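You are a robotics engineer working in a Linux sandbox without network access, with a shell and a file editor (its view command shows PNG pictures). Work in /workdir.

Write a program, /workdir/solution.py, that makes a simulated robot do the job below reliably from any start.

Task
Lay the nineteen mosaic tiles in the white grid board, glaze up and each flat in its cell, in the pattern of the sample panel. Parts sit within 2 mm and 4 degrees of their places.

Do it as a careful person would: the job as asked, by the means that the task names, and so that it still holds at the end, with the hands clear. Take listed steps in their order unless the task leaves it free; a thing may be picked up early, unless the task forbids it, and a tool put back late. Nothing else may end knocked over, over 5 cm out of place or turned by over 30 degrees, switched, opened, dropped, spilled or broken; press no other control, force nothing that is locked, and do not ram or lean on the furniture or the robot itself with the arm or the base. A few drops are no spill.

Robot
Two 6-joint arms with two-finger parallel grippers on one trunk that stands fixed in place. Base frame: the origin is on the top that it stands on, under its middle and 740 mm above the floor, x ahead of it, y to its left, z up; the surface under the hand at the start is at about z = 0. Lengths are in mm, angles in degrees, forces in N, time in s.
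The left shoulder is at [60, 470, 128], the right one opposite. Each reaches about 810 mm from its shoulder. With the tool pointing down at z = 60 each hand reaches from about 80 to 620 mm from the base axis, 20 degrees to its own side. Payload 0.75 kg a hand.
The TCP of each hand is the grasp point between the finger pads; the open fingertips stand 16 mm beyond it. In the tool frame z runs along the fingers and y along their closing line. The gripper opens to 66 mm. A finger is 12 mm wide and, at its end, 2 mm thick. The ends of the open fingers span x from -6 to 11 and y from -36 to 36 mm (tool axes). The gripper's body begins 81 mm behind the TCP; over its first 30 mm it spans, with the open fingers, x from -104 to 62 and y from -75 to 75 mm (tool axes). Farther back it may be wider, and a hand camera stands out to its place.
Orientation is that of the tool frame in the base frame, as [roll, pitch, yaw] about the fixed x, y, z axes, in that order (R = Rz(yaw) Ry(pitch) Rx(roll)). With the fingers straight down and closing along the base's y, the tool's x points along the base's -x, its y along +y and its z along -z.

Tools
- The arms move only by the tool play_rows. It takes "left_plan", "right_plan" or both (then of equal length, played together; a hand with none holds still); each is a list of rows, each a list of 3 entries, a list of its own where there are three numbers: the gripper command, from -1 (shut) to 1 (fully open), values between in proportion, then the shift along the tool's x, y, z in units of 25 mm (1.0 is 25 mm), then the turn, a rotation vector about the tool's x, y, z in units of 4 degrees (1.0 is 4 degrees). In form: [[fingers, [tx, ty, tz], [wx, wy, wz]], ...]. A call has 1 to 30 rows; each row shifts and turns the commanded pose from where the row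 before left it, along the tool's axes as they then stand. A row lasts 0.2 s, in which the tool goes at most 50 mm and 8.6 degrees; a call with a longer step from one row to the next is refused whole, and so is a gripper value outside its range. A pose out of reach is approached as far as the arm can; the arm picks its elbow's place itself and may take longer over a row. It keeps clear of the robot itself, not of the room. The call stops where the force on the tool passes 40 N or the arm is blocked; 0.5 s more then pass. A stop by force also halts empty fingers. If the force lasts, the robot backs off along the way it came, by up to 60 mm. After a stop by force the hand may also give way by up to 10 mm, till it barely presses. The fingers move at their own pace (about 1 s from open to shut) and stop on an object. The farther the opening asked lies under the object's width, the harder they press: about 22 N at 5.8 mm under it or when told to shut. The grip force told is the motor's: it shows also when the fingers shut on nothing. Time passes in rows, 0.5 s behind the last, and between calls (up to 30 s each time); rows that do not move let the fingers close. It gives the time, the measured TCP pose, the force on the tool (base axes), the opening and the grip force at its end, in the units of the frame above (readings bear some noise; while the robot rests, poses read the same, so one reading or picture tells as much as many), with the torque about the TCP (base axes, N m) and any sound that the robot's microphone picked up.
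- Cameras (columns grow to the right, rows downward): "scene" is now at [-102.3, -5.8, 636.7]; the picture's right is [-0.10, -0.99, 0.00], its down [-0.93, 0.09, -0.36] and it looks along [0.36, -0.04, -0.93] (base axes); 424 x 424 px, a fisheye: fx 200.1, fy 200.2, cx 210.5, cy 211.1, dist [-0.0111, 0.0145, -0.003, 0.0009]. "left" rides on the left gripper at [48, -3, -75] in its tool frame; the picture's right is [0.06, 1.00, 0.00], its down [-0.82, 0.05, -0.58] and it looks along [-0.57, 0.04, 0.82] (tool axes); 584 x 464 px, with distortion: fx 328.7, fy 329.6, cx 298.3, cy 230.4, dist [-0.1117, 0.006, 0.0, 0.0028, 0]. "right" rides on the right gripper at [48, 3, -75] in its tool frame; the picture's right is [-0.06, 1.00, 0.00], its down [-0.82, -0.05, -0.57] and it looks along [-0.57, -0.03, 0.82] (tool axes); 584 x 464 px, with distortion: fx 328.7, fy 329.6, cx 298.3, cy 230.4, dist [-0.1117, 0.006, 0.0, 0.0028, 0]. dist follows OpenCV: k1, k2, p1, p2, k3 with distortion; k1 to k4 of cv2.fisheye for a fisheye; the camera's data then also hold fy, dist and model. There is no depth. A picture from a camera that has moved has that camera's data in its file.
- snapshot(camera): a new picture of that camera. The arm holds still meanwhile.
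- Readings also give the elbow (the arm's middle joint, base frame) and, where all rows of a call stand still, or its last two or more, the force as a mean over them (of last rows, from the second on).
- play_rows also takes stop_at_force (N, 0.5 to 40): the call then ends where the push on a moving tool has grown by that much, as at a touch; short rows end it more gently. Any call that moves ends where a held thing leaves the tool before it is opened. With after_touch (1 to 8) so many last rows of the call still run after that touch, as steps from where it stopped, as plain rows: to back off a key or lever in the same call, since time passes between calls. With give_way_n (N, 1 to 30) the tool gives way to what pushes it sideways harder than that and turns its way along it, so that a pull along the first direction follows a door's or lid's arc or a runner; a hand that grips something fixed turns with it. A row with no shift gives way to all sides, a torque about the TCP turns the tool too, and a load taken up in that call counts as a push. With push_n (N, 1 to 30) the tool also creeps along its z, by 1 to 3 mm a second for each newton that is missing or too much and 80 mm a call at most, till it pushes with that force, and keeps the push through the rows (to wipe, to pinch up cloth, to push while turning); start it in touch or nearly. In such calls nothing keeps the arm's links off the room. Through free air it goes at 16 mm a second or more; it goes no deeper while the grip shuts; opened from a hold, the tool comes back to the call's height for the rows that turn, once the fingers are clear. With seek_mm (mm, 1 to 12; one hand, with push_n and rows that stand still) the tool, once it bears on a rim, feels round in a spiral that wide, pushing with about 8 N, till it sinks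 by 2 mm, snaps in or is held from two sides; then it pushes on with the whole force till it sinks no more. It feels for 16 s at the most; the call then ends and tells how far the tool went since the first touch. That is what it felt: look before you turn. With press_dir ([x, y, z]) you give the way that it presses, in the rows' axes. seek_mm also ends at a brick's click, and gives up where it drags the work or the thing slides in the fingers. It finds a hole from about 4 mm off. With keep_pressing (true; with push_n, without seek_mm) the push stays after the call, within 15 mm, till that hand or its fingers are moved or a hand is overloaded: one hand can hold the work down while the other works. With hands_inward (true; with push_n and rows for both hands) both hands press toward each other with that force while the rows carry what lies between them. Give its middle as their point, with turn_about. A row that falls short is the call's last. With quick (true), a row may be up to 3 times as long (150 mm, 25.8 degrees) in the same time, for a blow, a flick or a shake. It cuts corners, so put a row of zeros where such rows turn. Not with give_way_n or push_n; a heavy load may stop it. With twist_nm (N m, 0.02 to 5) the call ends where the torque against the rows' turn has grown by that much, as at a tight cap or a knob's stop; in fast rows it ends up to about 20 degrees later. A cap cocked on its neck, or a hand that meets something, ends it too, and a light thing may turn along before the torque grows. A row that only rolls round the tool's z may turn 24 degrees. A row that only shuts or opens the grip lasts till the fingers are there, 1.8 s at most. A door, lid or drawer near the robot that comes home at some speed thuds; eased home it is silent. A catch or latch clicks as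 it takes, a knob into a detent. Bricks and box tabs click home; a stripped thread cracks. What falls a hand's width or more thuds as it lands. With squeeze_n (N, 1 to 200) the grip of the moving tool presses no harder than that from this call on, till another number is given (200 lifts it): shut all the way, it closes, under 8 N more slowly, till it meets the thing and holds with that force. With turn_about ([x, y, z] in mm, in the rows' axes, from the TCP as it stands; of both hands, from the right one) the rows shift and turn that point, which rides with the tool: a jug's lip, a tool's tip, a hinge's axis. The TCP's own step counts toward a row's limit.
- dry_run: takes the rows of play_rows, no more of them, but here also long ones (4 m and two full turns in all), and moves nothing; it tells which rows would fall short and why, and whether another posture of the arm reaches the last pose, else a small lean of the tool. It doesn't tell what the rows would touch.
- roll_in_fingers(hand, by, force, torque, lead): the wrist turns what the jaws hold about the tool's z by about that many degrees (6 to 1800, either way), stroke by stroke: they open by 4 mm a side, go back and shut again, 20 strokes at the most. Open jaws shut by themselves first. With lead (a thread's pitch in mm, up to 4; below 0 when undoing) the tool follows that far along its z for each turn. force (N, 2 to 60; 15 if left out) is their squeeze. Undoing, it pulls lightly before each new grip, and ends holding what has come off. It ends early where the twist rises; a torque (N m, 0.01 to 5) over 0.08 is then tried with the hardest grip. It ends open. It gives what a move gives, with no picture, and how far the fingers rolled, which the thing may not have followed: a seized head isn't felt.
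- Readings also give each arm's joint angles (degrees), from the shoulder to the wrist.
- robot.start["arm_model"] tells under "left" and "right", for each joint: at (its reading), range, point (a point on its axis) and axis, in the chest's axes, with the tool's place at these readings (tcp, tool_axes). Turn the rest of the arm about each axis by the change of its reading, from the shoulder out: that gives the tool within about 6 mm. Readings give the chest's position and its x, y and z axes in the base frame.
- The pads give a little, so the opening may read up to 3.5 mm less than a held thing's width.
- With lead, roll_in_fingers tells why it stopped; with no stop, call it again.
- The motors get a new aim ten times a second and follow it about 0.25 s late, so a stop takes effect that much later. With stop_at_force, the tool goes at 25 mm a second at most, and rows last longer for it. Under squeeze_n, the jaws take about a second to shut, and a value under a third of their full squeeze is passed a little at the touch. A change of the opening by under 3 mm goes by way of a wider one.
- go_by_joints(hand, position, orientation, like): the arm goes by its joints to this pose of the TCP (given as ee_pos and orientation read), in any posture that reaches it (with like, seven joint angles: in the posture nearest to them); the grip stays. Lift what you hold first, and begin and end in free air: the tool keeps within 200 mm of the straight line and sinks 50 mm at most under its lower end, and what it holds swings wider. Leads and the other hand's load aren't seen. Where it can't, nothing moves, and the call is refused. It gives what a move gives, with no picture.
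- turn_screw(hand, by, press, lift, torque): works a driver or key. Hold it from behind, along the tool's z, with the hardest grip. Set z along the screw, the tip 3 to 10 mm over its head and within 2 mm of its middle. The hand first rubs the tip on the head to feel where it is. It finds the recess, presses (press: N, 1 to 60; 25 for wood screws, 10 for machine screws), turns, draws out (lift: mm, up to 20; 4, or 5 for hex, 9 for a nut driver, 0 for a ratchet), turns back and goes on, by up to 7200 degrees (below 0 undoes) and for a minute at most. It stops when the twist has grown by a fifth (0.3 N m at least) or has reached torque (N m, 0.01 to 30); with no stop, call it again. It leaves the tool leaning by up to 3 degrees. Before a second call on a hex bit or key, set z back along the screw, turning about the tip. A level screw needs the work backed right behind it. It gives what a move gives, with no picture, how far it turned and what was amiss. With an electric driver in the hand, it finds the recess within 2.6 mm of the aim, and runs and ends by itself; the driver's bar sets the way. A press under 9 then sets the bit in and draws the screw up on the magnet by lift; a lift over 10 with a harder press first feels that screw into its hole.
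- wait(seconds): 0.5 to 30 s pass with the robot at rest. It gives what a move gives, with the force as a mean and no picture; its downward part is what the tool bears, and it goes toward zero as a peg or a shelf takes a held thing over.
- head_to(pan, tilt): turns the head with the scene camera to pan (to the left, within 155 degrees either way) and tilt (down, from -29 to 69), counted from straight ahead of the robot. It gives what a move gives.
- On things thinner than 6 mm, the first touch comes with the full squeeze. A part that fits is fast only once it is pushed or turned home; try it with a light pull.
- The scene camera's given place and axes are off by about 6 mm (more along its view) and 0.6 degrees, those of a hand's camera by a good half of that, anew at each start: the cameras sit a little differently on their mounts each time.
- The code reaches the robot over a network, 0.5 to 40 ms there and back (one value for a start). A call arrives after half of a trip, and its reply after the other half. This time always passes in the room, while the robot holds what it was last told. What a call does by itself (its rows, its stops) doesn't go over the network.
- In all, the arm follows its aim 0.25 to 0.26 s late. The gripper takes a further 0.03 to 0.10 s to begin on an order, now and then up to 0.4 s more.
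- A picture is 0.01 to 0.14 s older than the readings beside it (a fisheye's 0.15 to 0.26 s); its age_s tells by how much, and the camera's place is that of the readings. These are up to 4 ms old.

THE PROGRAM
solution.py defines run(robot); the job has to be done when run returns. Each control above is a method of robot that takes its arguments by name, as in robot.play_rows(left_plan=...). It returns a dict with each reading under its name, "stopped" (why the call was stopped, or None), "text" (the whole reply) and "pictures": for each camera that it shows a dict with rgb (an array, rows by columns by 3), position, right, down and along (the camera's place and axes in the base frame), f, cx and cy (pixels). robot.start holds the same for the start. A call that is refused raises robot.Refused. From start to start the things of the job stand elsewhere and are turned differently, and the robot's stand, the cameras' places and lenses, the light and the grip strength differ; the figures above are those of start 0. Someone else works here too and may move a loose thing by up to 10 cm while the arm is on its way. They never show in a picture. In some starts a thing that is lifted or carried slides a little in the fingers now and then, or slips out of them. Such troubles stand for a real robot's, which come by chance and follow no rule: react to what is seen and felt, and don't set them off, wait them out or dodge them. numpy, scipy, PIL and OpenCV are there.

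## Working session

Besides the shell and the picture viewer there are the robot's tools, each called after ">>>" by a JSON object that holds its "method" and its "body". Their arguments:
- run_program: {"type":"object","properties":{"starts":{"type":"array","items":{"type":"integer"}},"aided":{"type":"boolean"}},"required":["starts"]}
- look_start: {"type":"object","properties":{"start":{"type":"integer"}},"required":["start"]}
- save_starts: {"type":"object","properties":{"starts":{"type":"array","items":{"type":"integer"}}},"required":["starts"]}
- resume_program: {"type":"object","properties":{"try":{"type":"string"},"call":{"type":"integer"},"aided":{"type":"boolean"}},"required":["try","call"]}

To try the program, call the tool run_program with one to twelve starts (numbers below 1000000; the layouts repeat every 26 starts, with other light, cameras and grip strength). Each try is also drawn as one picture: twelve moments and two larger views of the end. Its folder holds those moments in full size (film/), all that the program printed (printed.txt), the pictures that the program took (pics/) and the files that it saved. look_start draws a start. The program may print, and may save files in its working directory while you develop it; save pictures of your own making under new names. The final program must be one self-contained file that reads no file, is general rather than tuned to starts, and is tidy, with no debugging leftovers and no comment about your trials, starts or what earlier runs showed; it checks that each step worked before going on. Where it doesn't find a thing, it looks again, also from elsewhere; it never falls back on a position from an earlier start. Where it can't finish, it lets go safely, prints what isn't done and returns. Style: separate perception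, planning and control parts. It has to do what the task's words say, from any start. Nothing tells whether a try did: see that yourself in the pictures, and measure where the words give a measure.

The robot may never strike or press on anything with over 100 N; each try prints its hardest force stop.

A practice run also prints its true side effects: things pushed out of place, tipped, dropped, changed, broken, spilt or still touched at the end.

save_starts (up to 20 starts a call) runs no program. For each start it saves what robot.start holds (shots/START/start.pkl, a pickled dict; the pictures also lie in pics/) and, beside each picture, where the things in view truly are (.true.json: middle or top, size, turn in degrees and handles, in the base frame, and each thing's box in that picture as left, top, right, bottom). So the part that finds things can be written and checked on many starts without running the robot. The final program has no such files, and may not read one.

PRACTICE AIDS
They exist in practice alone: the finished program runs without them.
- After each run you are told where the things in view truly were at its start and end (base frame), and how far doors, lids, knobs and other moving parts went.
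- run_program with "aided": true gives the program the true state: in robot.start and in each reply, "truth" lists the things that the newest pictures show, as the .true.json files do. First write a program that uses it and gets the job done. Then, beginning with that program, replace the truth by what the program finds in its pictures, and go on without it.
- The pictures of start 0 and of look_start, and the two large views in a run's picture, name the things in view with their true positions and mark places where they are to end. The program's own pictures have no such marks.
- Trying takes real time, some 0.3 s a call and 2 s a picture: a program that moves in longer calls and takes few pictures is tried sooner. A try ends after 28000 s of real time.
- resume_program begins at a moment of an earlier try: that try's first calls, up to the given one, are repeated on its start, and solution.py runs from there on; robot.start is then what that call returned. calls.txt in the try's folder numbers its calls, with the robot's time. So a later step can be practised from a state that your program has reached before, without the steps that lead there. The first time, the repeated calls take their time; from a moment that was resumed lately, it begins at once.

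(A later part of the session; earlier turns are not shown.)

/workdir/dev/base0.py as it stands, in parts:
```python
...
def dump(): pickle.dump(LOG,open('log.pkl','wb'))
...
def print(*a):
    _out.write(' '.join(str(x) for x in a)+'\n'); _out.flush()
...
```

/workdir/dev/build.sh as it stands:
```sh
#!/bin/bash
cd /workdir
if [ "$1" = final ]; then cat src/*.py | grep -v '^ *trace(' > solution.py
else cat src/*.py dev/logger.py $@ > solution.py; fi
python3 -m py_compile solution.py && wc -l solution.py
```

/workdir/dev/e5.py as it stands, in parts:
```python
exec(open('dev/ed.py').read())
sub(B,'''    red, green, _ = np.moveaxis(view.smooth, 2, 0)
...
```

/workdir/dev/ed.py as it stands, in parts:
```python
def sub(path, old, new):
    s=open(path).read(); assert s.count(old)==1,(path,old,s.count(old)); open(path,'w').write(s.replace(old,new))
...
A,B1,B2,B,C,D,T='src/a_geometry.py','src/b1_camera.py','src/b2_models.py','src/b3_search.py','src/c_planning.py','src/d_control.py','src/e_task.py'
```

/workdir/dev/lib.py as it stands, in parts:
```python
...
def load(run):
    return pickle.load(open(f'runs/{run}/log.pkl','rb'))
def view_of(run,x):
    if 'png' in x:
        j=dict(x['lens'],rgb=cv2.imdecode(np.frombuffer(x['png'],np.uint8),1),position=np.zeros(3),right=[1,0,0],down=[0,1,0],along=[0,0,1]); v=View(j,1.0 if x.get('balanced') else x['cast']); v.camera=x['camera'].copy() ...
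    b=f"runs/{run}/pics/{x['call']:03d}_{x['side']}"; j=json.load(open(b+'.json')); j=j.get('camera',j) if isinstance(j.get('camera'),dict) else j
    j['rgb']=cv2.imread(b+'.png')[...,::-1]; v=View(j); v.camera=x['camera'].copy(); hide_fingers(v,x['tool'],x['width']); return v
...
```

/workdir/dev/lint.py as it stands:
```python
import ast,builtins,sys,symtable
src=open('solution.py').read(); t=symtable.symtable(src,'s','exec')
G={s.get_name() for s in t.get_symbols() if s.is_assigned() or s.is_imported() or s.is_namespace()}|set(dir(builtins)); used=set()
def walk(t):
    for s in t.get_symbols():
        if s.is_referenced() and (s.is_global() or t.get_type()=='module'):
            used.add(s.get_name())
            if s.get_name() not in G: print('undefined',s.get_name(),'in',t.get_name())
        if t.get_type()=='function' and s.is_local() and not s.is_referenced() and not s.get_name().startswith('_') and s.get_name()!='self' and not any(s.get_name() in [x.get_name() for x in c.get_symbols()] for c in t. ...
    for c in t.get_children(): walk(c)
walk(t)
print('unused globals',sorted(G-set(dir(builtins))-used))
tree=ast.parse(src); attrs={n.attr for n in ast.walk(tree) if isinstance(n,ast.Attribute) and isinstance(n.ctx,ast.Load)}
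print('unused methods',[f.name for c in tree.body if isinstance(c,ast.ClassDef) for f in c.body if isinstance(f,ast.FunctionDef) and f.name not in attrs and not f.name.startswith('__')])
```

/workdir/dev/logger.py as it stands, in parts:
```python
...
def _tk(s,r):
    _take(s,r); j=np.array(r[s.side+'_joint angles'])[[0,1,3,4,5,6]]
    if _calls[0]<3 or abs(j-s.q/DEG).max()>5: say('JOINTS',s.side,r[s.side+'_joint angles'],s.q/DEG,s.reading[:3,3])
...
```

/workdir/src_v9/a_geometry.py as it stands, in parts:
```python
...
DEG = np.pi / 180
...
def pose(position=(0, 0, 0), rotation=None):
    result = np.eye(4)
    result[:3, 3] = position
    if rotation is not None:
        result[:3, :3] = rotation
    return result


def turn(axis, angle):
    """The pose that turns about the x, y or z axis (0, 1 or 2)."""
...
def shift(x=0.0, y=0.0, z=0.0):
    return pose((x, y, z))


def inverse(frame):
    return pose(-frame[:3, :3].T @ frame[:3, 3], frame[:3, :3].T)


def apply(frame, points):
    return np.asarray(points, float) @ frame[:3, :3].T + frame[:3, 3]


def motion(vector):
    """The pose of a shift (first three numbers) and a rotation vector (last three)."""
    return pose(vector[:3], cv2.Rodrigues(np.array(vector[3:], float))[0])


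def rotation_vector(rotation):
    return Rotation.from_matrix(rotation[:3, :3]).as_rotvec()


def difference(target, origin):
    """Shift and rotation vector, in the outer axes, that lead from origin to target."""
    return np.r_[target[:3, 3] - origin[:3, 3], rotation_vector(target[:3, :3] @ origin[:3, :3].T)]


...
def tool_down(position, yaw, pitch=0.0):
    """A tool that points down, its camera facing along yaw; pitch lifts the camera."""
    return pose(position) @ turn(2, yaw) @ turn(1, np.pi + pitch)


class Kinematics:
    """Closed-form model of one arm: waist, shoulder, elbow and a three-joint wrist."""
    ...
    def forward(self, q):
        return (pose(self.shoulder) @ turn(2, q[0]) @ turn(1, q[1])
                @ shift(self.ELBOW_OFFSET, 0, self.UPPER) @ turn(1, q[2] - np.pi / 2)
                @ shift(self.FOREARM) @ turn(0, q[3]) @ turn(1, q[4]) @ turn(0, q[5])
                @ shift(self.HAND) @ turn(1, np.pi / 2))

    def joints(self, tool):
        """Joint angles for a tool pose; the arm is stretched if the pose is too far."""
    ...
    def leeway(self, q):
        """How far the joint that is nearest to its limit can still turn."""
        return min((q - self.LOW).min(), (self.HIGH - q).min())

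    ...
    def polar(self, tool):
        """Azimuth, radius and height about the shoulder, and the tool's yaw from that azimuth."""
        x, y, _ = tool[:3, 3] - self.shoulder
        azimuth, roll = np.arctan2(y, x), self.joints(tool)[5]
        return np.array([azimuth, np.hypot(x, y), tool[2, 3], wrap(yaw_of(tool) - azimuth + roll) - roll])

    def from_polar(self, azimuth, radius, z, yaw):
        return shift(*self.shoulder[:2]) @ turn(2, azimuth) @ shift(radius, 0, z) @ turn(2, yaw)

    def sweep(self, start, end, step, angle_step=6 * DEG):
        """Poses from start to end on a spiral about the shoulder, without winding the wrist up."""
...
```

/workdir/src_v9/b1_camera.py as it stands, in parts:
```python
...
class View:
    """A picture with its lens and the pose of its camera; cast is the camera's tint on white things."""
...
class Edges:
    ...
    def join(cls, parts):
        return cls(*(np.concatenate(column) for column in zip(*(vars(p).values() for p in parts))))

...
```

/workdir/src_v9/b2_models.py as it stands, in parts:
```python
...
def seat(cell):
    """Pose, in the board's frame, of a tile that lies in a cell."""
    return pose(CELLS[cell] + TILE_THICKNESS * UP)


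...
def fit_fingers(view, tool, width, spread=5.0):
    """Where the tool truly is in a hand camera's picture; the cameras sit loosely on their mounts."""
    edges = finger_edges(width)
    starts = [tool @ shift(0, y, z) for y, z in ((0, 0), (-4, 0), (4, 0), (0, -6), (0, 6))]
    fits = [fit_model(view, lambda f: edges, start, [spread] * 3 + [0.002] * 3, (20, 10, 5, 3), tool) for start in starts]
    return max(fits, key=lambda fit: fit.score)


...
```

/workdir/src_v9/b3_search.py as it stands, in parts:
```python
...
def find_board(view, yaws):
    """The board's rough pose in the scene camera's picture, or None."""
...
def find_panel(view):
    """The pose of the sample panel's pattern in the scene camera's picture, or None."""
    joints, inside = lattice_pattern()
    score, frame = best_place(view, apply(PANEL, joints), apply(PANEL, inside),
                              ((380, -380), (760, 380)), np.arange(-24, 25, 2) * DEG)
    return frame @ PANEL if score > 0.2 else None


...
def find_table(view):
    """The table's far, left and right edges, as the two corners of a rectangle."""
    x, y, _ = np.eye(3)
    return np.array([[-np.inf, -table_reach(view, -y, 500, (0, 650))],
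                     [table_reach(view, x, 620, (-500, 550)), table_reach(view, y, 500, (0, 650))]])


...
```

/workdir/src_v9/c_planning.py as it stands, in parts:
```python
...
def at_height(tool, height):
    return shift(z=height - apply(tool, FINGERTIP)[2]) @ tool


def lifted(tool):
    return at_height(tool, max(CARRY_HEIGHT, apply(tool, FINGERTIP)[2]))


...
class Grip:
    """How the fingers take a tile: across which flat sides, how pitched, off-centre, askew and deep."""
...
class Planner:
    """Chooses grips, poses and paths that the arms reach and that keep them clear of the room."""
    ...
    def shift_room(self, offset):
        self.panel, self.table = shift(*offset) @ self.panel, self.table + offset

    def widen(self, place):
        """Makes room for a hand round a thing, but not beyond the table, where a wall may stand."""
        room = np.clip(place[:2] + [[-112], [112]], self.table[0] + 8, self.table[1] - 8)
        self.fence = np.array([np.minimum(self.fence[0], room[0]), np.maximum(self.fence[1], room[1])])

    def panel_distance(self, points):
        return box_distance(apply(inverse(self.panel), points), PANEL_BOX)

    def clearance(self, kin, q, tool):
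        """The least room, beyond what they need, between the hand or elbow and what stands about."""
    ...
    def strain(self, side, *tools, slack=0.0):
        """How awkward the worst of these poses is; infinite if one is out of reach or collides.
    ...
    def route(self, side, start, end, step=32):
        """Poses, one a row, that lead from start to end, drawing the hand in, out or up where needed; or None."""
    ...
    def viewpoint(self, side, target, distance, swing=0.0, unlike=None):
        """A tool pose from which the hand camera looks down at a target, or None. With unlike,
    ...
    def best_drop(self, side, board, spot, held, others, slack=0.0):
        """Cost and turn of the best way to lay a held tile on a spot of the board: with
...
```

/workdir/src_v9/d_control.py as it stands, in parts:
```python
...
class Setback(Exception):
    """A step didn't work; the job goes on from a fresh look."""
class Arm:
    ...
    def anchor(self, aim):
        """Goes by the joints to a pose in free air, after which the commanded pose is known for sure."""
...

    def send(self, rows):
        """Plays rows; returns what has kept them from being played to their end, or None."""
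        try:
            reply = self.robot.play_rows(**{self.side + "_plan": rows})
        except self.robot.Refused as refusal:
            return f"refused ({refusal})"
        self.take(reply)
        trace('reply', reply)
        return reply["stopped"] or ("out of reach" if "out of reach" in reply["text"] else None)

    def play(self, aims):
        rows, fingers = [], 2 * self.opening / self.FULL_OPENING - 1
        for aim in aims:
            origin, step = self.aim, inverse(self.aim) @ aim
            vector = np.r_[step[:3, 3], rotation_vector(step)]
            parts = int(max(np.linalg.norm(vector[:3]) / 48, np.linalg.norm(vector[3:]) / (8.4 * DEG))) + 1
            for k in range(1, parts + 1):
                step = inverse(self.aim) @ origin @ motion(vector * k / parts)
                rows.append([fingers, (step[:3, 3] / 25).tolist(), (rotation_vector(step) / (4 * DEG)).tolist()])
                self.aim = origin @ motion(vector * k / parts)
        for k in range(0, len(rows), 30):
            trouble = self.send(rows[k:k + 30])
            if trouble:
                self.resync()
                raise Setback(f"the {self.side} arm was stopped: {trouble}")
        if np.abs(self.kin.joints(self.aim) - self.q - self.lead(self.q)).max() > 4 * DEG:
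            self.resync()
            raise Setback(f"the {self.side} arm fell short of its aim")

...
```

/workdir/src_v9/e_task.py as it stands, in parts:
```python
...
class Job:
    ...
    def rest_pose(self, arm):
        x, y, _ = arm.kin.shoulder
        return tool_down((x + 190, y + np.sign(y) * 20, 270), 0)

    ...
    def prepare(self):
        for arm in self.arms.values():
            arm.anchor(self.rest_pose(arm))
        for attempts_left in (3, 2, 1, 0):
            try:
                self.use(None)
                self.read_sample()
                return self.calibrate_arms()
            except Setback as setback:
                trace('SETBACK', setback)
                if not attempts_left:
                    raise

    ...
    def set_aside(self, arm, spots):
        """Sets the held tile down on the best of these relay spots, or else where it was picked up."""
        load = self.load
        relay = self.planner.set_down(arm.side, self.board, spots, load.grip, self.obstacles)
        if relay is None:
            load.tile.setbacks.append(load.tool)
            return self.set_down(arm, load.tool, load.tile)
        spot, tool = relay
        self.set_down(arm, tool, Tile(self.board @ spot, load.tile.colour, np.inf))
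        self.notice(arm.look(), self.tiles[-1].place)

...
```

```bash
cd /workdir && python3 - <<'EOF'
import pickle,glob,re
for f in sorted(glob.glob('shots/*/start.pkl'),key=lambda f:int(f.split('/')[1])):
    s=pickle.load(open(f,'rb'))
    if s['left_joint angles'][3]<40 or s['right_joint angles'][3]<40: print(f.split('/')[1],s['left_joint angles'],s['left_ee_pos'],s['right_joint angles'])
EOF
cat > solution.py <<'EOF'
def run(robot):
    def show(r):
        print(r["stopped"], r["left_ee_pos"], r["left_joint angles"], r["t"])
        print(" | ".join(l for l in r["text"].split("\n") if not l.startswith(("left_", "right_", "chest", "head", "t:"))))
    show(robot.start)
    for like in ([-6, -30, 0, 110, 0, 100, -6],)*2:
        try:
            kw = {} if like is None else dict(like=like)
            show(robot.go_by_joints(hand="left", position=[250, 490, 270], orientation=[180, 0, 180], **kw))
        except robot.Refused as e:
            print("refused", e)
EOF
```

```text
0 [56.2, 43.2, 0.0, 26.0, 0.0, 111.6, 56.1] [352.9, 32.5, 212.3] [36.2, -11.6, 0.0, 88.2, 0.0, 104.0, 36.2]
2 [63.7, 38.9, 0.0, 33.8, 0.1, 108.1, 63.6] [289.7, 5.5, 213.4] [37.6, -4.3, 0.0, 82.3, -0.1, 102.6, 37.5]
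3 [64.3, 47.1, 0.0, 18.4, 0.0, 115.4, 64.2] [290.5, -7.4, 213.0] [22.4, -15.1, 0.0, 97.1, -0.1, 98.4, 22.1]
9 [55.7, 38.8, 0.0, 34.2, 0.1, 107.8, 55.7] [351.8, 41.5, 211.9] [21.5, -12.2, 0.0, 101.7, -0.1, 91.1, 21.4]
13 [63.7, 39.4, 0.0, 33.2, 0.0, 108.3, 63.6] [290.2, 4.2, 212.7] [49.0, -2.3, 0.0, 74.4, 0.0, 108.4, 48.8]
17 [64.3, 46.4, 0.0, 19.9, 0.1, 114.7, 64.2] [290.0, -7.3, 213.0] [36.9, -8.2, 0.0, 85.5, 0.0, 103.2, 36.8]
19 [63.4, 36.8, 0.0, 37.8, 0.1, 106.3, 63.3] [290.0, 10.7, 212.5] [29.9, -12.0, 0.0, 98.9, 0.0, 93.6, 29.8]
20 [56.3, 45.1, 0.0, 22.4, 0.0, 113.4, 56.2] [353.1, 30.2, 213.1] [37.1, -6.5, 0.0, 81.1, 0.0, 105.9, 37.0]
25 [64.2, 44.8, 0.0, 23.0, 0.0, 113.1, 64.1] [290.2, -5.8, 212.2] [2.7, -18.8, 0.0, 103.8, 0.1, 95.5, 2.6]
202 [56.4, 47.6, 0.0, 17.2, 0.0, 115.8, 56.3] [353.7, 27.7, 214.2] [33.4, -4.9, 0.0, 97.9, 0.0, 87.6, 33.2]
206 [56.5, 48.2, 0.0, 16.5, 0.0, 116.2, 56.4] [353.9, 27.1, 212.4] [49.5, 2.6, 0.0, 81.9, 0.1, 96.0, 49.4]
207 [63.4, 36.9, 0.0, 37.6, 0.0, 106.4, 63.3] [289.9, 10.9, 212.4] [16.7, -5.1, 0.0, 84.2, 0.1, 101.5, 16.4]
209 [64.4, 48.5, 0.0, 16.0, 0.0, 116.4, 64.3] [289.5, -9.8, 211.9] [35.7, -13.7, 0.0, 82.2, -0.1, 112.0, 35.6]
210 [55.7, 38.8, 0.0, 34.0, 0.1, 108.0, 55.6] [351.6, 41.6, 213.0] [38.2, -2.7, 0.0, 89.8, 0.0, 93.6, 38.0]
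213 [63.7, 39.2, 0.0, 33.5, 0.1, 108.2, 63.6] [289.8, 4.5, 212.2] [29.7, -14.1, 0.0, 92.6, 0.2, 102.1, 29.7]
215 [64.2, 45.6, 0.0, 21.4, 0.0, 113.8, 64.1] [290.6, -6.6, 212.4] [23.0, -14.3, 0.0, 99.9, 0.1, 94.9, 23.0]
```

>>> {"method": "resume_program", "body": {"try": "033_start130", "call": 21}}

```text
start 130: the program ran to its end; ended at 61 s after 2 calls; force stops 0; side effects: none; picture: runs/038_start130/film.png
truly, at the start (base frame, mm): grid board middle [363.0, 96.0, 10.0], turned -90.0 degrees; mosaic tile middle [450.0, -285.0, 20.0], turned 26.0 degrees; mosaic tile middle [274.0, 511.0, 20.0], turned -168.0 degrees; mosaic tile middle [556.0, 303.0, 5.0], turned -69.0 degrees; mosaic tile middle [554.0, -252.0, 20.0], turned -143.0 degrees; mosaic tile middle [336.0, 413.0, 20.0], turned 125.0 degrees; mosaic tile middle [372.0, 287.0, 20.0], turned -94.0 degrees; mosaic tile middle [290.0, -226.0, 20.0], turned -149.0 degrees; mosaic tile middle [419.0, -381.0, 14.0], turned -134.0 degrees; mosaic tile middle [544.0, -139.0, 20.0], turned -98.0 degrees; mosaic tile middle [191.0, 350.0, 5.0], turned -136.0 degrees; mosaic tile middle [247.0, -123.0, 20.0], turned -176.0 degrees; mosaic tile middle [624.0, -150.0, 5.0], turned -161.0 degrees; mosaic tile middle [193.0, -259.0, 5.0], turned -139.0 degrees; mosaic tile middle [303.0, -403.0, 5.0], turned -36.0 degrees; mosaic tile middle [457.0, 418.0, 20.0], turned -97.0 degrees
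truly, at the end (base frame, mm): grid board middle [363.0, 96.0, 10.0], turned -90.0 degrees; mosaic tile middle [450.0, -285.0, 20.0], turned 26.0 degrees; mosaic tile middle [274.0, 511.0, 20.0], turned -168.0 degrees; mosaic tile middle [556.0, 303.0, 5.0], turned -69.0 degrees; mosaic tile middle [554.0, -252.0, 20.0], turned -143.0 degrees; mosaic tile middle [336.0, 413.0, 20.0], turned 125.0 degrees; mosaic tile middle [372.0, 287.0, 20.0], turned -94.0 degrees; mosaic tile middle [290.0, -226.0, 20.0], turned -149.0 degrees; mosaic tile middle [419.0, -381.0, 14.0], turned -134.0 degrees; mosaic tile middle [543.0, 554.0, 5.0], turned 43.0 degrees; mosaic tile middle [544.0, -139.0, 20.0], turned -98.0 degrees; mosaic tile middle [191.0, 350.0, 5.0], turned -136.0 degrees; mosaic tile middle [247.0, -123.0, 20.0], turned -176.0 degrees; mosaic tile middle [624.0, -150.0, 5.0], turned -161.0 degrees; mosaic tile middle [193.0, -259.0, 5.0], turned -139.0 degrees; mosaic tile middle [363.0, 546.0, 20.0], turned 60.0 degrees
None [386.2, 76.1, 252.4] [50.3, 51.0, 0.0, 1.8, 0.2, 126.7, 1.5] 58.6
left joints allow a turn about the tool's z of: [170.0, -170.0]
None [526.6, 414.4, 364.2] [6.2, 38.4, 0.0, 1.0, 1.7, 127.1, 2.0] 60.4

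None [526.6, 414.3, 364.3] [6.2, 38.3, 0.0, 1.0, 1.7, 127.1, 2.0] 61.1
```

```bash
cd /workdir && cat src/a_geometry.py > solution.py && cat >> solution.py <<'EOF'

def run(robot):
    def show(r):
        print(r["stopped"], r["left_ee_pos"], r["left_orientation"], r["left_joint angles"], r["t"])
        print(" | ".join(l for l in r["text"].split("\n") if not l.startswith(("left_", "right_", "chest", "head", "t:"))))
        return r
    r = show(robot.start)
    kin = Kinematics((60, 470, 128))
    q = np.array(r["left_joint angles"])[[0, 1, 3, 4, 5, 6]] * [-1, 1, 1, -1, 1, -1] * DEG
    bend = 45 * DEG - q[2]
    q1 = q + [0, -bend / 2, bend, 0, 124 * DEG - q[4], 0]
    poses = [kin.forward(q + t * (q1 - q)) for t in np.linspace(0, 1, 9)]
    rows = []
    for a, b in zip(poses, poses[1:]):
        step = inverse(a) @ b
        rows.append([1, (step[:3, 3] / 25).tolist(), (rotation_vector(step) / (4 * DEG)).tolist()])
    show(robot.play_rows(left_plan=rows))
    show(robot.go_by_joints(hand="left", position=[250, 490, 270], orientation=[180, 0, 180]))
EOF
```

```text
(no output)
```

>>> {"method": "resume_program", "body": {"try": "033_start130", "call": 21}}

```text
start 130: the program ran to its end; ended at 64 s after 2 calls; force stops 0; side effects: none; picture: runs/039_start130/film.png
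truly, at the start (base frame, mm): grid board middle [363.0, 96.0, 10.0], turned -90.0 degrees; mosaic tile middle [450.0, -285.0, 20.0], turned 26.0 degrees; mosaic tile middle [274.0, 511.0, 20.0], turned -168.0 degrees; mosaic tile middle [556.0, 303.0, 5.0], turned -69.0 degrees; mosaic tile middle [554.0, -252.0, 20.0], turned -143.0 degrees; mosaic tile middle [336.0, 413.0, 20.0], turned 125.0 degrees; mosaic tile middle [372.0, 287.0, 20.0], turned -94.0 degrees; mosaic tile middle [290.0, -226.0, 20.0], turned -149.0 degrees; mosaic tile middle [419.0, -381.0, 14.0], turned -134.0 degrees; mosaic tile middle [544.0, -139.0, 20.0], turned -98.0 degrees; mosaic tile middle [191.0, 350.0, 5.0], turned -136.0 degrees; mosaic tile middle [247.0, -123.0, 20.0], turned -176.0 degrees; mosaic tile middle [624.0, -150.0, 5.0], turned -161.0 degrees; mosaic tile middle [193.0, -259.0, 5.0], turned -139.0 degrees; mosaic tile middle [303.0, -403.0, 5.0], turned -36.0 degrees; mosaic tile middle [457.0, 418.0, 20.0], turned -97.0 degrees
truly, at the end (base frame, mm): grid board middle [363.0, 96.0, 10.0], turned -90.0 degrees; mosaic tile middle [450.0, -285.0, 20.0], turned 26.0 degrees; mosaic tile middle [274.0, 511.0, 20.0], turned -168.0 degrees; mosaic tile middle [556.0, 303.0, 5.0], turned -69.0 degrees; mosaic tile middle [554.0, -252.0, 20.0], turned -143.0 degrees; mosaic tile middle [336.0, 413.0, 20.0], turned 125.0 degrees; mosaic tile middle [372.0, 287.0, 20.0], turned -94.0 degrees; mosaic tile middle [290.0, -226.0, 20.0], turned -149.0 degrees; mosaic tile middle [419.0, -381.0, 14.0], turned -134.0 degrees; mosaic tile middle [543.0, 554.0, 5.0], turned 43.0 degrees; mosaic tile middle [544.0, -139.0, 20.0], turned -98.0 degrees; mosaic tile middle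 [191.0, 350.0, 5.0], turned -136.0 degrees; mosaic tile middle [247.0, -123.0, 20.0], turned -176.0 degrees; mosaic tile middle [624.0, -150.0, 5.0], turned -161.0 degrees; mosaic tile middle [193.0, -259.0, 5.0], turned -139.0 degrees; mosaic tile middle [363.0, 546.0, 20.0], turned 60.0 degrees
None [386.2, 76.1, 252.4] [-179.8, 0.6, 131.1] [50.3, 51.0, 0.0, 1.8, 0.2, 126.7, 1.5] 58.6
left joints allow a turn about the tool's z of: [170.0, -170.0]
stopped in row 8 (left hand): the arm was blocked; the commanded pose is now the measured one [386.7, 75.4, 249.9] [-179.9, 0.3, 131.1] [50.3, 51.1, 0.0, 2.1, 0.1, 126.5, 1.5] 61.2
left joints allow a turn about the tool's z of: [0.0, 0.0] | stops so far: 1 | stopped in row 8 (left hand): the arm was blocked; the commanded pose is now the measured one
None [253.1, 489.8, 266.9] [-179.9, -1.2, 179.7] [-5.8, -29.9, 0.0, 110.5, 0.0, 100.6, -6.2] 64.0
stops so far: 1
```

>>> {"method": "run_program", "body": {"starts": [130]}}

```text
start 130: the program ran to its end; ended at 4 s after 2 calls; force stops 0; side effects: none; picture: runs/040_start130/film.png
truly, at the start (base frame, mm): grid board middle [363.0, 96.0, 10.0], turned -90.0 degrees; mosaic tile middle [450.0, -285.0, 20.0], turned 26.0 degrees; mosaic tile middle [274.0, 511.0, 20.0], turned -168.0 degrees; mosaic tile middle [556.0, 303.0, 5.0], turned -69.0 degrees; mosaic tile middle [554.0, -252.0, 20.0], turned -143.0 degrees; mosaic tile middle [336.0, 413.0, 20.0], turned 125.0 degrees; mosaic tile middle [372.0, 287.0, 20.0], turned -94.0 degrees; mosaic tile middle [290.0, -226.0, 20.0], turned -149.0 degrees; mosaic tile middle [419.0, -381.0, 14.0], turned -134.0 degrees; mosaic tile middle [544.0, -139.0, 20.0], turned -98.0 degrees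; mosaic tile middle [191.0, 350.0, 5.0], turned -136.0 degrees; mosaic tile middle [247.0, -123.0, 20.0], turned -176.0 degrees; mosaic tile middle [624.0, -150.0, 5.0], turned -161.0 degrees; mosaic tile middle [193.0, -259.0, 5.0], turned -139.0 degrees; mosaic tile middle [303.0, -403.0, 5.0], turned -36.0 degrees; mosaic tile middle [457.0, 418.0, 20.0], turned -97.0 degrees
truly, at the end (base frame, mm): grid board middle [363.0, 96.0, 10.0], turned -90.0 degrees; mosaic tile middle [450.0, -285.0, 20.0], turned 26.0 degrees; mosaic tile middle [274.0, 511.0, 20.0], turned -168.0 degrees; mosaic tile middle [556.0, 303.0, 5.0], turned -69.0 degrees; mosaic tile middle [554.0, -252.0, 20.0], turned -143.0 degrees; mosaic tile middle [336.0, 413.0, 20.0], turned 125.0 degrees; mosaic tile middle [372.0, 287.0, 20.0], turned -94.0 degrees; mosaic tile middle [290.0, -226.0, 20.0], turned -149.0 degrees; mosaic tile middle [419.0, -381.0, 14.0], turned -134.0 degrees; mosaic tile middle [543.0, 554.0, 5.0], turned 43.0 degrees; mosaic tile middle [544.0, -139.0, 20.0], turned -98.0 degrees; mosaic tile middle [191.0, 350.0, 5.0], turned -136.0 degrees; mosaic tile middle [247.0, -123.0, 20.0], turned -176.0 degrees; mosaic tile middle [624.0, -150.0, 5.0], turned -161.0 degrees; mosaic tile middle [193.0, -259.0, 5.0], turned -139.0 degrees; mosaic tile middle [363.0, 546.0, 20.0], turned 60.0 degrees
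None [353.0, 25.2, 211.4] [179.3, -0.4, -180.0] [56.6, 51.1, 0.0, 10.9, 0.0, 118.8, 56.5] 0.0

None [300.7, 103.9, 206.8] [160.0, -12.8, -177.8] [56.7, 35.5, 0.0, 44.4, 0.1, 123.7, 56.6] 2.3
left joints allow a turn about the tool's z of: [230.0, -110.0]
None [252.9, 489.1, 267.3] [179.9, -1.3, 179.9] [-5.4, -29.8, 0.0, 110.4, -0.2, 100.8, -5.6] 4.3
```

```bash
cd /workdir && grep -n "sample\|room\|MOVE" runs/034_start131/out.txt | cut -c1-200 | sed -n '1,3p;17,30p'; grep -n "\[55[0-9]\]" runs/034_start131/out.txt | cut -c1-200; ls runs/034_start131/pics | head -12; cat dev/lib.py | head -40; grep -n "PANEL_BOX" src/*.py
```

```text
5:[4]   sample gbgbwwbgwowgbwwbgbg [310.  97.  16.] 90.0 [557.  94. 146.]
40:[37]   room [  -inf -545.6  697.7  736.9] [-300. -605.  652.  605.]
128:[73] MOVE 0 left green [371.3 595.6   8.5] tilt 0 grip 0 0.0 0 cell 18 cost -1.4
660:[371] MOVE 10 right blue [ 272.7 -220.5   17.5] tilt 0 grip -10 0.0 0 cell 6 cost 1.2
692:[397] MOVE 11 left white [177.6 575.1  22.2] tilt 16 grip -10 0.0 0 cell 8 cost 2.1
737:[421] MOVE 12 right white [ 412.5 -258.4   23.7] tilt 0 grip 0 0.0 0 cell 5 cost 1.8
767:[445] MOVE 13 left green [ 271.  -137.    19.5] tilt 0 grip -20 0.0 0 cell 7 cost 3.2
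811:[471] MOVE 14 left white [145.4 335.4  16.1] tilt 0 grip 20 0.0 0 cell 4 cost 4.7
861:[498] MOVE 15 right green [ 139.7 -290.9   10.9] tilt 0 grip 10 0.0 0 cell 2 cost 1.9
897:[527] MOVE 16 right blue [ 283.9 -405.7    5. ] tilt 0 grip 0 0.0 0 cell 3 cost 1.8
925:[553] MOVE 17 right blue [ 560.7 -110.9   17.4] tilt 18 grip 30 6 9 cell 1 cost 10.0
919:[551]   board fit 0.89 210 rival -0.38 offset 0.8
920:[551]   board [312.5  95.   15.9] 90.09 0.35
921:[553]   board fit 0.86 196 rival -0.31 offset 1.5
922:[553]   board [311.5  93.8  15.4] 90.34 0.38
923:[553]   merit 0.82 0.82
924:[553] SEATING 3 blue [ 0.1  0.  -0. ] [ 0.  -0.  -1.2] 
925:[553] MOVE 17 right blue [ 560.7 -110.9   17.4] tilt 18 grip 30 6 9 cell 1 cost 10.0
926:[556]   tile blue [ 562.9 -112.2   17.6] 19 d 164 
927:[556]   aim 6.1 6.1 0 0 5
928:[558]   near [2.  3.2 0.6] 16.0 [ 562.9 -112.9   18.5]
929:[559]   down [0.7 2.4 6.1]
000_left.json
000_left.png
000_right.json
000_right.png
000_scene.json
000_scene.png
005_scene.json
005_scene.png
008_right.json
008_right.png
012_right.json
012_right.png
import pickle,sys,glob,os,time
sys.path.insert(0,'dev'); from mont import mont
def trace(*a): pass
for f in sorted(glob.glob('src/[abc]*.py')): exec(compile(open(f).read(),f,'exec'))
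np.set_printoptions(suppress=True,linewidth=200,precision=2)
def toolof(r,h): return pose(r[h+'_ee_pos'],Rotation.from_euler('xyz',r[h+'_orientation'],degrees=True).as_matrix())
def draw(view,fits,scale=1,gamma=.75,crop=None,mask=True):
    im=(255*(view.rgb[...,::-1]/255)**gamma).astype(np.uint8)
    im=cv2.resize(im,None,fx=scale,fy=scale,interpolation=cv2.INTER_CUBIC)
    if mask:
        cs,_=cv2.findContours(cv2.resize(view.hidden,None,fx=scale,fy=scale,interpolation=0),cv2.RETR_LIST,cv2.CHAIN_APPROX_NONE); cv2.drawContours(im,cs,-1,(255,0,255),1)
    for f in fits:
        if f is None or not len(f.edges): continue
        for p,s in zip(view.project(f.edges.inner,f.frame),f.support):
            cv2.circle(im,tuple(np.round(((p+.5)*scale-.5)*16).astype(int).tolist()),20,(0,int(255*s),int(255*(1-s))) ,-1,cv2.LINE_AA,4)
    if crop is not None: im=im[int(crop[1]*scale):int(crop[3]*scale),int(crop[0]*scale):int(crop[2]*scale)]
    return im
import json
def load(run):
    return pickle.load(open(f'runs/{run}/log.pkl','rb'))
def view_of(run,x):
    if 'png' in x:
        j=dict(x['lens'],rgb=cv2.imdecode(np.frombuffer(x['png'],np.uint8),1),position=np.zeros(3),right=[1,0,0],down=[0,1,0],along=[0,0,1]); v=View(j,1.0 if x.get('balanced') else x['cast']); v.camera=x['camera'].copy(); hide_fingers(v,x['tool'],x['width']); return v
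    b=f"runs/{run}/pics/{x['call']:03d}_{x['side']}"; j=json.load(open(b+'.json')); j=j.get('camera',j) if isinstance(j.get('camera'),dict) else j
    j['rgb']=cv2.imread(b+'.png')[...,::-1]; v=View(j); v.camera=x['camera'].copy(); hide_fingers(v,x['tool'],x['width']); return v
def look(L,call): return [x for x in L['looks'] if x['call']==call][0]
src/b3_search.py:8:PANEL_BOX = np.array([[-158, -175, -200], [158, 190, 6]])
src/c_planning.py:120:        return box_distance(apply(inverse(self.panel), points), PANEL_BOX)
```

```bash
cd /workdir && cat > dev/t96.py <<'EOF'
exec(open('dev/lib.py').read())
run='034_start131'; L=load(run)
b=f'runs/{run}/pics/005_scene'; j=json.load(open(b+'.json')); j['rgb']=cv2.imread(b+'.png')[...,::-1]; v=View(j)
board,panel=find_board(v,np.arange(0,180,2)*DEG),find_panel(v)
kins={'left':Kinematics((60,470,128)),'right':Kinematics((60,-470,128))}
P=Planner(kins,panel,find_table(v)); x=L['looks'][-1]
P.shift_room((L['looks'][13]['board']-board)[:2,3])
for p in ((563,-112),(371,595),(177,575)): P.widen(np.array(p))
print(P.fence,P.panel[:3,3])
kin=kins['right']; start=x['tool']; held=x['held']; B=x['board']
def parts(tool):
    q=kin.joints(tool); balls, radii = apply(tool, HAND[:, :3]), HAND[:, 3]
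    return np.round([(balls[:, 2] - radii)[:len(BODY)].min() - 28,(np.minimum(balls[:, :2] - P.fence[0], P.fence[1] - balls[:, :2]).min(1) - radii).min(),(P.panel_distance(balls) - radii).min() - 6,P.clearance(kin,q,tool),kin.leeway(q)/DEG],1)
print(apply(start,FINGERTIP),kin.joints(start)/DEG,kin.polar(start),parts(start))
cost,twist=P.best_drop('right',B,seat(1),held,[],1)
end=lifted(B@seat(1)@turn(2,twist)@shift(z=7)@inverse(held)); print(cost,apply(end,FINGERTIP),kin.joints(end)/DEG,parts(end))
print(P.route('right',start,end) is None)
height = min(max(apply(t, FINGERTIP)[2] for t in (start, end)), 150); inward = 20*DEG
for azimuth, level, radius in [(None, None, None),*itertools.product((None, inward), (height, 200), (520, 440, 360, 290))]:
    stops = [start, end]
    if radius: stops[1:1] = [at_height(kin.from_polar(azimuth or polar[0], radius, 0, polar[3]) @ turn(1, np.pi), level) for polar in map(kin.polar, stops)]
    poses = [tool for a, b in zip(stops, stops[1:]) for tool in kin.sweep(a, b, 32)]
    A=np.array([parts(t) for t in [start]+poses]); print(azimuth,level,radius,A.min(0),A.argmin(0),len(A))
pickle.dump((P.panel,P.table,P.fence,start,end),open('dev/r131.pkl','wb'))
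EOF
python3 dev/t96.py
```

```text
[[-300. -605.]
 [ 675.  707.]] [559.68  90.88 146.  ]
[ 554.47 -114.12   60.37] [ 30.12  43.34  55.53  17.31  66.39 160.82] [  0.62 600.52  73.78  -2.95] [91.5 65.9 12.3 12.3  5.2]
0.7810326173751132 [257.6   10.58  60.  ] [ 80.68  29.68  83.98 -36.47  62.49 -92.67] [ 63.7 376.8 220.2  22.1  36.3]
True
None None None [ 63.7  61.8 -54.7 -54.7 -16.7] [65 10 28 28 21] 66
None 60.367517910809056 520 [63.7 65.9 12.3 12.3 -3. ] [77  0  0  0  5] 78
None 60.367517910809056 440 [63.7 65.9 12.3 12.3 -3. ] [79  0  0  0  7] 80
None 60.367517910809056 360 [63.7 65.9 12.3 12.3 -3. ] [82  0  0  0 10] 83
None 60.367517910809056 290 [63.7 65.9 12.3 12.3 -3. ] [86  0  0  0 12] 87
None 200 520 [63.7 65.9 12.3 12.3 -3. ] [79  0  0  0  6] 80
None 200 440 [63.7 65.9 12.3 12.3 -3. ] [81  0  0  0  9] 82
None 200 360 [63.7 65.9 12.3 12.3 -3. ] [84  0  0  0 11] 85
None 200 290 [63.7 65.9 12.3 12.3 -3. ] [88  0  0  0 13] 89
0.3490658503988659 60.367517910809056 520 [63.7  7.7 12.3  7.7 -3. ] [82 36  0 36  7] 83
0.3490658503988659 60.367517910809056 440 [63.7 65.9 12.3 12.3 -3. ] [84  0  0  0  9] 85
0.3490658503988659 60.367517910809056 360 [63.7 65.9 12.3 12.3 -3. ] [87  0  0  0 11] 88
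0.3490658503988659 60.367517910809056 290 [63.7 65.9 12.3 12.3 -3. ] [91  0  0  0 14] 92
0.3490658503988659 200 520 [63.7  7.7 12.3  7.7 -3. ] [85 38  0 38  8] 86
0.3490658503988659 200 440 [63.7 65.9 12.3 12.3 -3. ] [87  0  0  0 11] 88
0.3490658503988659 200 360 [63.7 65.9 12.3 12.3 -3. ] [90  0  0  0 13] 91
0.3490658503988659 200 290 [63.7 65.9 12.3 12.3 -3. ] [93  0  0  0 15] 94
```

```bash
cd /workdir && cat > dev/t97.py <<'EOF'
exec(open('dev/lib.py').read())
rng=np.random.default_rng(int(sys.argv[1])); N=int(sys.argv[2])
kins={'left':Kinematics((60,470,128)),'right':Kinematics((60,-470,128))}
cases=[]
if not os.path.exists('dev/rooms.pkl'):
    rooms=[]
    for n in range(0,26):
        s=pickle.load(open(f'shots/{n}/start.pkl','rb')); v=View(s['pictures']['scene'])
        board,panel=find_board(v,np.arange(0,180,2)*DEG),find_panel(v)
        if board is not None and panel is not None: rooms.append((board,panel,find_table(v)))
    pickle.dump(rooms,open('dev/rooms.pkl','wb'))
rooms=pickle.load(open('dev/rooms.pkl','rb')); print(len(rooms))
def rnd(P,side,board):
    kin=kins[side]
    while True:
        k=rng.random()
        if k<0.55:
            p=np.array([rng.uniform(110,660),rng.uniform(-620,620),rng.uniform(10,25)])
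            if P.panel_distance([p])[0]<25: continue
            f=pose(p)@turn(2,rng.uniform(0,7))@turn(0,rng.choice([0,0,rng.uniform(0,25)*DEG]))@turn(2,rng.uniform(0,7))
            g=ODD_GRIPS[rng.integers(len(ODD_GRIPS))] if rng.random()<.6 else PLAIN_GRIPS[rng.integers(len(PLAIN_GRIPS))]
            t=f@g.tool
            if P.strain(side,t,t@shift(z=-75),lifted(t),slack=1.2)<np.inf: return (lifted(t) if rng.random()<.5 else lifted(t@shift(z=-75))),'grip'
        elif k<0.85:
            t=board@seat(rng.integers(19))@turn(2,rng.integers(6)*60*DEG)@inverse(Grip(0,rng.choice(PITCHES)).held)
            if P.strain(side,t,lifted(t),slack=1)<np.inf: return lifted(t),'drop'
        elif k<0.95:
            t=P.viewpoint(side,TABLE_SPOTS[rng.integers(len(TABLE_SPOTS))],rng.uniform(160,330),rng.uniform(-1,1))
            if t is not None: return t,'view'
        else:
            x,y,_=kin.shoulder; return tool_down((x+190,y+np.sign(y)*20,270),0),'rest'
fails=[]; t0=time.time(); worst=[]
for i in range(N):
    board,panel,table=rooms[rng.integers(len(rooms))]; P=Planner(kins,panel,table); side=SIDES[i%2]
    for _ in range(3): P.widen(np.array([rng.uniform(110,640),rng.uniform(-600,600)]))
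    (a,ka),(b,kb)=rnd(P,side,board),rnd(P,side,board)
    r=P.route(side,a,b); kin=kins[side]
    if r is None:
        fails.append((P.panel,P.table,P.fence,side,a,b))
        print(i,side,ka,kb,apply(a,FINGERTIP).round(),(kin.joints(a)/DEG).round(),round(P.clearance(kin,kin.joints(a),a)),'->',apply(b,FINGERTIP).round(),(kin.joints(b)/DEG).round(),round(P.clearance(kin,kin.joints(b),b)))
print(len(fails),'of',N,time.time()-t0)
pickle.dump(fails,open(f'dev/routefails{sys.argv[1]}.pkl','wb'))
EOF
python3 dev/t97.py 0 2 ; (python3 dev/t97.py 1 1500 > v/r1.txt &  python3 dev/t97.py 2 1500 > v/r2.txt; wait); cat v/r1.txt v/r2.txt | cut -c1-200 | head -70; tail -qn1 v/r1.txt v/r2.txt
```

```text
23
0 of 2 0.027274608612060547
23
73 right drop drop [250.  42.  60.] [70. 44. 51. -0. 85. 10.] 47 -> [298. 180.  60.] [  72.   56.   34.   -7.   60. -166.] 51
969 right grip grip [ 282. -470.   84.] [  17.  -31.  147.  -21.   54. -113.] 31 -> [ 336. -497.   77.] [ -7. -16. 135.   3.  52. 166.] 22
1139 right drop drop [332. 155.  60.] [  69.   52.   42.   -7.   57. -165.] 72 -> [370.  14.  60.] [ 48.  39.  65.  30.  67. -78.] 75
1263 right drop drop [469.  50.  60.] [ 50.  45.  55.   6.  51. 167.] 64 -> [469. -60.  60.] [ 44.  43.  53.   3.  74. -16.] 56
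1271 right view view [ 151. -454.  213.] [-19. -69. 135.  11.  97. 149.] 21 -> [ 527. -527.  119.] [ -1.  37.  55. -13. 103. -41.] 30
1351 right drop grip [460.   3.  60.] [ 48.  36.  72.   9.  43. 163.] 62 -> [ 531. -139.   60.] [ 31.  36.  68.  12.  60. -37.] 43
6 of 1500 23.424659729003906
23
159 right view drop [ 592. -272.   85.] [12. 49. 40. 20. 92. 88.] 22 -> [289. 183.  60.] [  73.   56.   34.   -7.   61. -165.] 72
255 right grip grip [ 645. -288.   60.] [ 15.  30.  86.  16.  25. 157.] 45 -> [409. -96.  60.] [  52.   17.  105.  -23.   29. -138.] 65
455 right drop drop [214. 140.  60.] [ 71.  56.  31.  15.  80. -50.] 90 -> [262. 113.  60.] [  73.   35.   73.  -10.   43. -161.] 72
723 right grip drop [ 462. -367.   60.] [  21.   12.  106.  -14.   56. -122.] 106 -> [469.  -5.  60.] [ 47.  42.  57.   5.  61. 165.] 61
814 left grip grip [491. 422.  88.] [ -8.   5. 111.   5.  44. 167.] 125 -> [367. -55.  60.] [ -51.   41.   62.  -27.   61. -116.] 72
904 left view drop [ 252. -111.   86.] [-75.  44.  48.  11.  71. -34.] 67 -> [346.  97.  60.] [ -50.   10.  114.  -11.   27. -162.] 34
1025 right view drop [ 291. -536.  208.] [ -1. -15. 110. -16.  98. -53.] 33 -> [298. 125.  60.] [  70.   40.   64.   -7.   46. -167.] 22
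1081 right drop drop [411.  77.  60.] [ 56.  44.  56.   5.  50. -10.] 75 -> [415.  22.  60.] [ 52.  33.  77.   9.  41. 163.] 72
1267 right drop rest [298. 180.  60.] [  72.   56.   34.   -7.   60. -166.] 51 -> [ 246. -490.  254.] [ -6. -31. 111.   0. 100.  -6.] 31
1274 left drop grip [469. -60.  60.] [-51.  50.  45.  -5.  55.  11.] 62 -> [540. 285.  74.] [-29.  20.  94.  26.  48. 150.] 95
1413 right drop drop [245. -10.  60.] [  61.   53.   40.   19.  111. -140.] 75 -> [265. 180.  60.] [ 70.  52.  42.   8.  57. 164.] 72
11 of 1500 24.339383125305176
6 of 1500 23.424659729003906
11 of 1500 24.339383125305176
```

```bash
cd /workdir && cat dev/ed.py && python3 - <<'EOF'
exec(open('dev/ed.py').read())
sub(C,'''                stops[1:1] = [at_height(kin.from_polar(azimuth or polar[0], radius, 0, polar[3]) @ turn(1, np.pi), level)
                              for polar in map(kin.polar, stops)]
''','''                stops[1:1] = [at_height(kin.from_polar(azimuth or own, radius, 0, np.clip(yaw, -140 * DEG, 140 * DEG))
                                        @ turn(1, np.pi), level) for own, _, _, yaw in map(kin.polar, stops)]
''')
EOF
(python3 dev/t97.py 1 6000 > v/r1.txt &  python3 dev/t97.py 2 6000 > v/r2.txt; wait); cat v/r1.txt v/r2.txt | cut -c1-200 | head -70; tail -qn1 v/r1.txt v/r2.txt
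```

```text
def sub(path, old, new):
    s=open(path).read(); assert s.count(old)==1,(path,old,s.count(old)); open(path,'w').write(s.replace(old,new))
def between(path, a, b, new):
    s=open(path).read(); i=s.index(a); j=s.index(b,i); open(path,'w').write(s[:i]+new+s[j:])
A,B1,B2,B,C,D,T='src/a_geometry.py','src/b1_camera.py','src/b2_models.py','src/b3_search.py','src/c_planning.py','src/d_control.py','src/e_task.py'
23
2335 right grip view [178.  -3.  66.] [ 85.  51.  44. -23. 112. 137.] 18 -> [ 179. -534.   82.] [ -6. -30. 146. -15.  78. 136.] 1
4357 right view view [ 191. -445.   90.] [  -5.  -27.  142.   10.   82. -152.] 19 -> [ 135. -379.  216.] [ 15. -59. 133.  18.  97. 121.] 27
4701 right grip rest [120. 101.  69.] [ 80.  28.  84.  15.  41. 149.] 1 -> [ 246. -490.  254.] [ -6. -31. 111.   0. 100.  -6.] 31
3 of 6000 84.11749625205994
23
1999 right grip grip [ 258. -520.   78.] [-18. -30. 145.   5.  56. -28.] 0 -> [271.  85.  60.] [ 76.  37.  69. -26.  55.  57.] 54
2733 right grip view [ 376. -565.   60.] [ -2.  -3. 128. -28.  49. -65.] 15 -> [ 355. -139.  137.] [ 57.  12.  92. -20.  70.  72.] 9
5417 right drop grip [250.  42.  60.] [ 72.  23.  93. -10.  35.  19.] 55 -> [ 280. -532.   60.] [-15. -16. 137.   0.  58. -37.] -5
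3 of 6000 79.94102144241333
3 of 6000 84.11749625205994
3 of 6000 79.94102144241333
```

```bash
cd /workdir && python3 - <<'EOF'
exec(open('dev/ed.py').read())
sub(B2,'''    starts = [tool @ shift(0, y, z) for y, z in ((0, 0), (-4, 0), (4, 0), (0, -6), (0, 6))]
''','''    starts = [tool @ pose(offset) for offset in itertools.product((0, -6, 6, -12, 12), (0, -6, 6), (0, -8, 8))]
''')
sub(D,'''    def send(self, rows):
''','''    def fold(self, aim):
        """Goes to a pose from whatever posture the arm is found in. A stretched elbow could give way
        to the wrong side, so it is bent first, by pitching the hand till the wrist is at its limit."""
        for _ in range(4):
            q, self.aim = self.q, self.reading
            if q[2] < self.kin.LOW[2]:
                bend = 45 * DEG - q[2]
                change = np.array([0, -bend / 2, bend, 0, 124 * DEG - q[4], 0])
                self.send(self.rows([self.kin.forward(q + change * k / 8) for k in range(1, 9)]))
            self.anchor(aim)
            if np.linalg.norm(difference(aim, self.reading)[:3]) < 30:
                return
        raise Setback(f"the {self.side} arm doesn't get to its place of rest")

    def send(self, rows):
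''')
sub(D,'''    def play(self, aims):
        rows, fingers''','''    def rows(self, aims):
        """The rows that take the commanded pose through these aims."""
        rows, fingers''')
sub(D,'''                self.aim = origin @ motion(vector * k / parts)
        for k''','''                self.aim = origin @ motion(vector * k / parts)
        return rows

    def play(self, aims):
        rows = self.rows(aims)
        for k''')
sub(T,'''            arm.anchor(self.rest_pose(arm))
''','''            arm.fold(self.rest_pose(arm))
''')
sub(T,'''        if relay is None:
            load.tile''','''        if relay is None or self.planner.route(arm.side, lifted(arm.tool), lifted(relay[1])) is None:
            load.tile''')
s=open('dev/logger.py').read()
s=s.replace("j=np.array(r[s.side+'_joint angles'])[[0,1,3,4,5,6]]","m=-np.sign(s.kin.shoulder[1]); j=np.array(r[s.side+'_joint angles'])[[0,1,3,4,5,6]]*[m,1,1,m,1,m]")
open('dev/logger.py','w').write(s)
EOF
cat > dev/t98.py <<'EOF'
exec(open('dev/lib.py').read())
rng=np.random.default_rng(0); bad=0; n=0; t0=time.time()
for f in sorted(glob.glob('runs/02[78]*/log.pkl'))[:10]+['runs/034_start135/log.pkl']:
    L=pickle.load(open(f,'rb'))
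    for x in L['looks'][:12:2]:
        v=view_of('',x); ref=fit_fingers(v,x['tool'],x['width']); cam=inverse(ref.frame)@v.camera
        for k in range(3):
            off=rng.normal(0,5,3); v.camera=x['tool']@pose(off)@cam
            g=fit_fingers(v,x['tool'],x['width']); e=(inverse(x['tool'])@g.frame)[:3,3]-off; n+=1
            if g.score<0.8 or np.linalg.norm(e)>1: bad+=1; print(f,x['call'],off,round(ref.score,2),round(g.score,2),e)
print(bad,n,(time.time()-t0)/n*3/4)
EOF
python3 dev/t98.py
```

```text
runs/028_start90/log.pkl 32 [-6.46 -2.36  6.89] 0.78 0.78 [ 0.02 -0.01 -0.03]
runs/028_start90/log.pkl 32 [ 0.68 11.55 -3.94] 0.78 0.78 [ 0.   -0.01 -0.  ]
runs/028_start90/log.pkl 32 [ 2.9  -0.98  2.83] 0.78 0.78 [ 0.01 -0.   -0.01]
runs/028_start91/log.pkl 15 [ -4.82 -15.53  -5.71] 0.94 0.35 [-9.43 22.39  9.35]
runs/028_start91/log.pkl 26 [-4.15 11.73 -3.52] 0.93 0.54 [-11.02  -6.35  19.89]
runs/028_start91/log.pkl 31 [-2.27 -5.33 -1.73] 0.79 0.79 [ 0.    0.01 -0.  ]
runs/028_start91/log.pkl 31 [-0.03  3.84 -3.05] 0.79 0.79 [-0.    0.01  0.01]
runs/028_start91/log.pkl 31 [-0.93 -7.08 -4.14] 0.79 0.71 [-0.94  1.03  2.75]
runs/028_start95/log.pkl 33 [ -1.26 -19.5    2.32] 0.96 0.36 [-11.14  27.74   7.  ]
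9 198 0.6610509084932732
```

```bash
cd /workdir && python3 - <<'EOF'
exec(open('dev/ed.py').read())
sub(B2,'''    starts = [tool @ pose(offset) for offset in itertools.product((0, -6, 6, -12, 12), (0, -6, 6), (0, -8, 8))]
''','''    starts = [tool @ shift(x, y, z) for x, y in itertools.product(range(-12, 13, 6), repeat=2) for z in (-5, 5)]
''')
EOF
python3 dev/t98.py; dev/build.sh; python3 dev/lint.py | grep -v "^unused [^gm]"
```

```text
runs/028_start90/log.pkl 32 [-6.46 -2.36  6.89] 0.78 0.78 [ 0.01 -0.   -0.03]
runs/028_start90/log.pkl 32 [ 0.68 11.55 -3.94] 0.78 0.78 [ 0.   -0.    0.01]
runs/028_start90/log.pkl 32 [ 2.9  -0.98  2.83] 0.78 0.78 [ 0.  0. -0.]
runs/028_start91/log.pkl 31 [-2.27 -5.33 -1.73] 0.79 0.79 [-0.    0.01  0.01]
runs/028_start91/log.pkl 31 [-0.03  3.84 -3.05] 0.79 0.71 [-0.93  1.02  2.73]
runs/028_start91/log.pkl 31 [-0.93 -7.08 -4.14] 0.79 0.79 [-0.    0.01  0.02]
runs/028_start92/log.pkl 21 [-18.86   1.3   -0.13] 0.95 0.56 [ 3.56  2.7  -7.73]
runs/028_start95/log.pkl 33 [ -1.26 -19.5    2.32] 0.96 0.64 [-0.04  0.04  0.06]
8 198 0.6896443556655537
2232 solution.py
unused globals ['cell', 'flat']
unused methods []
```

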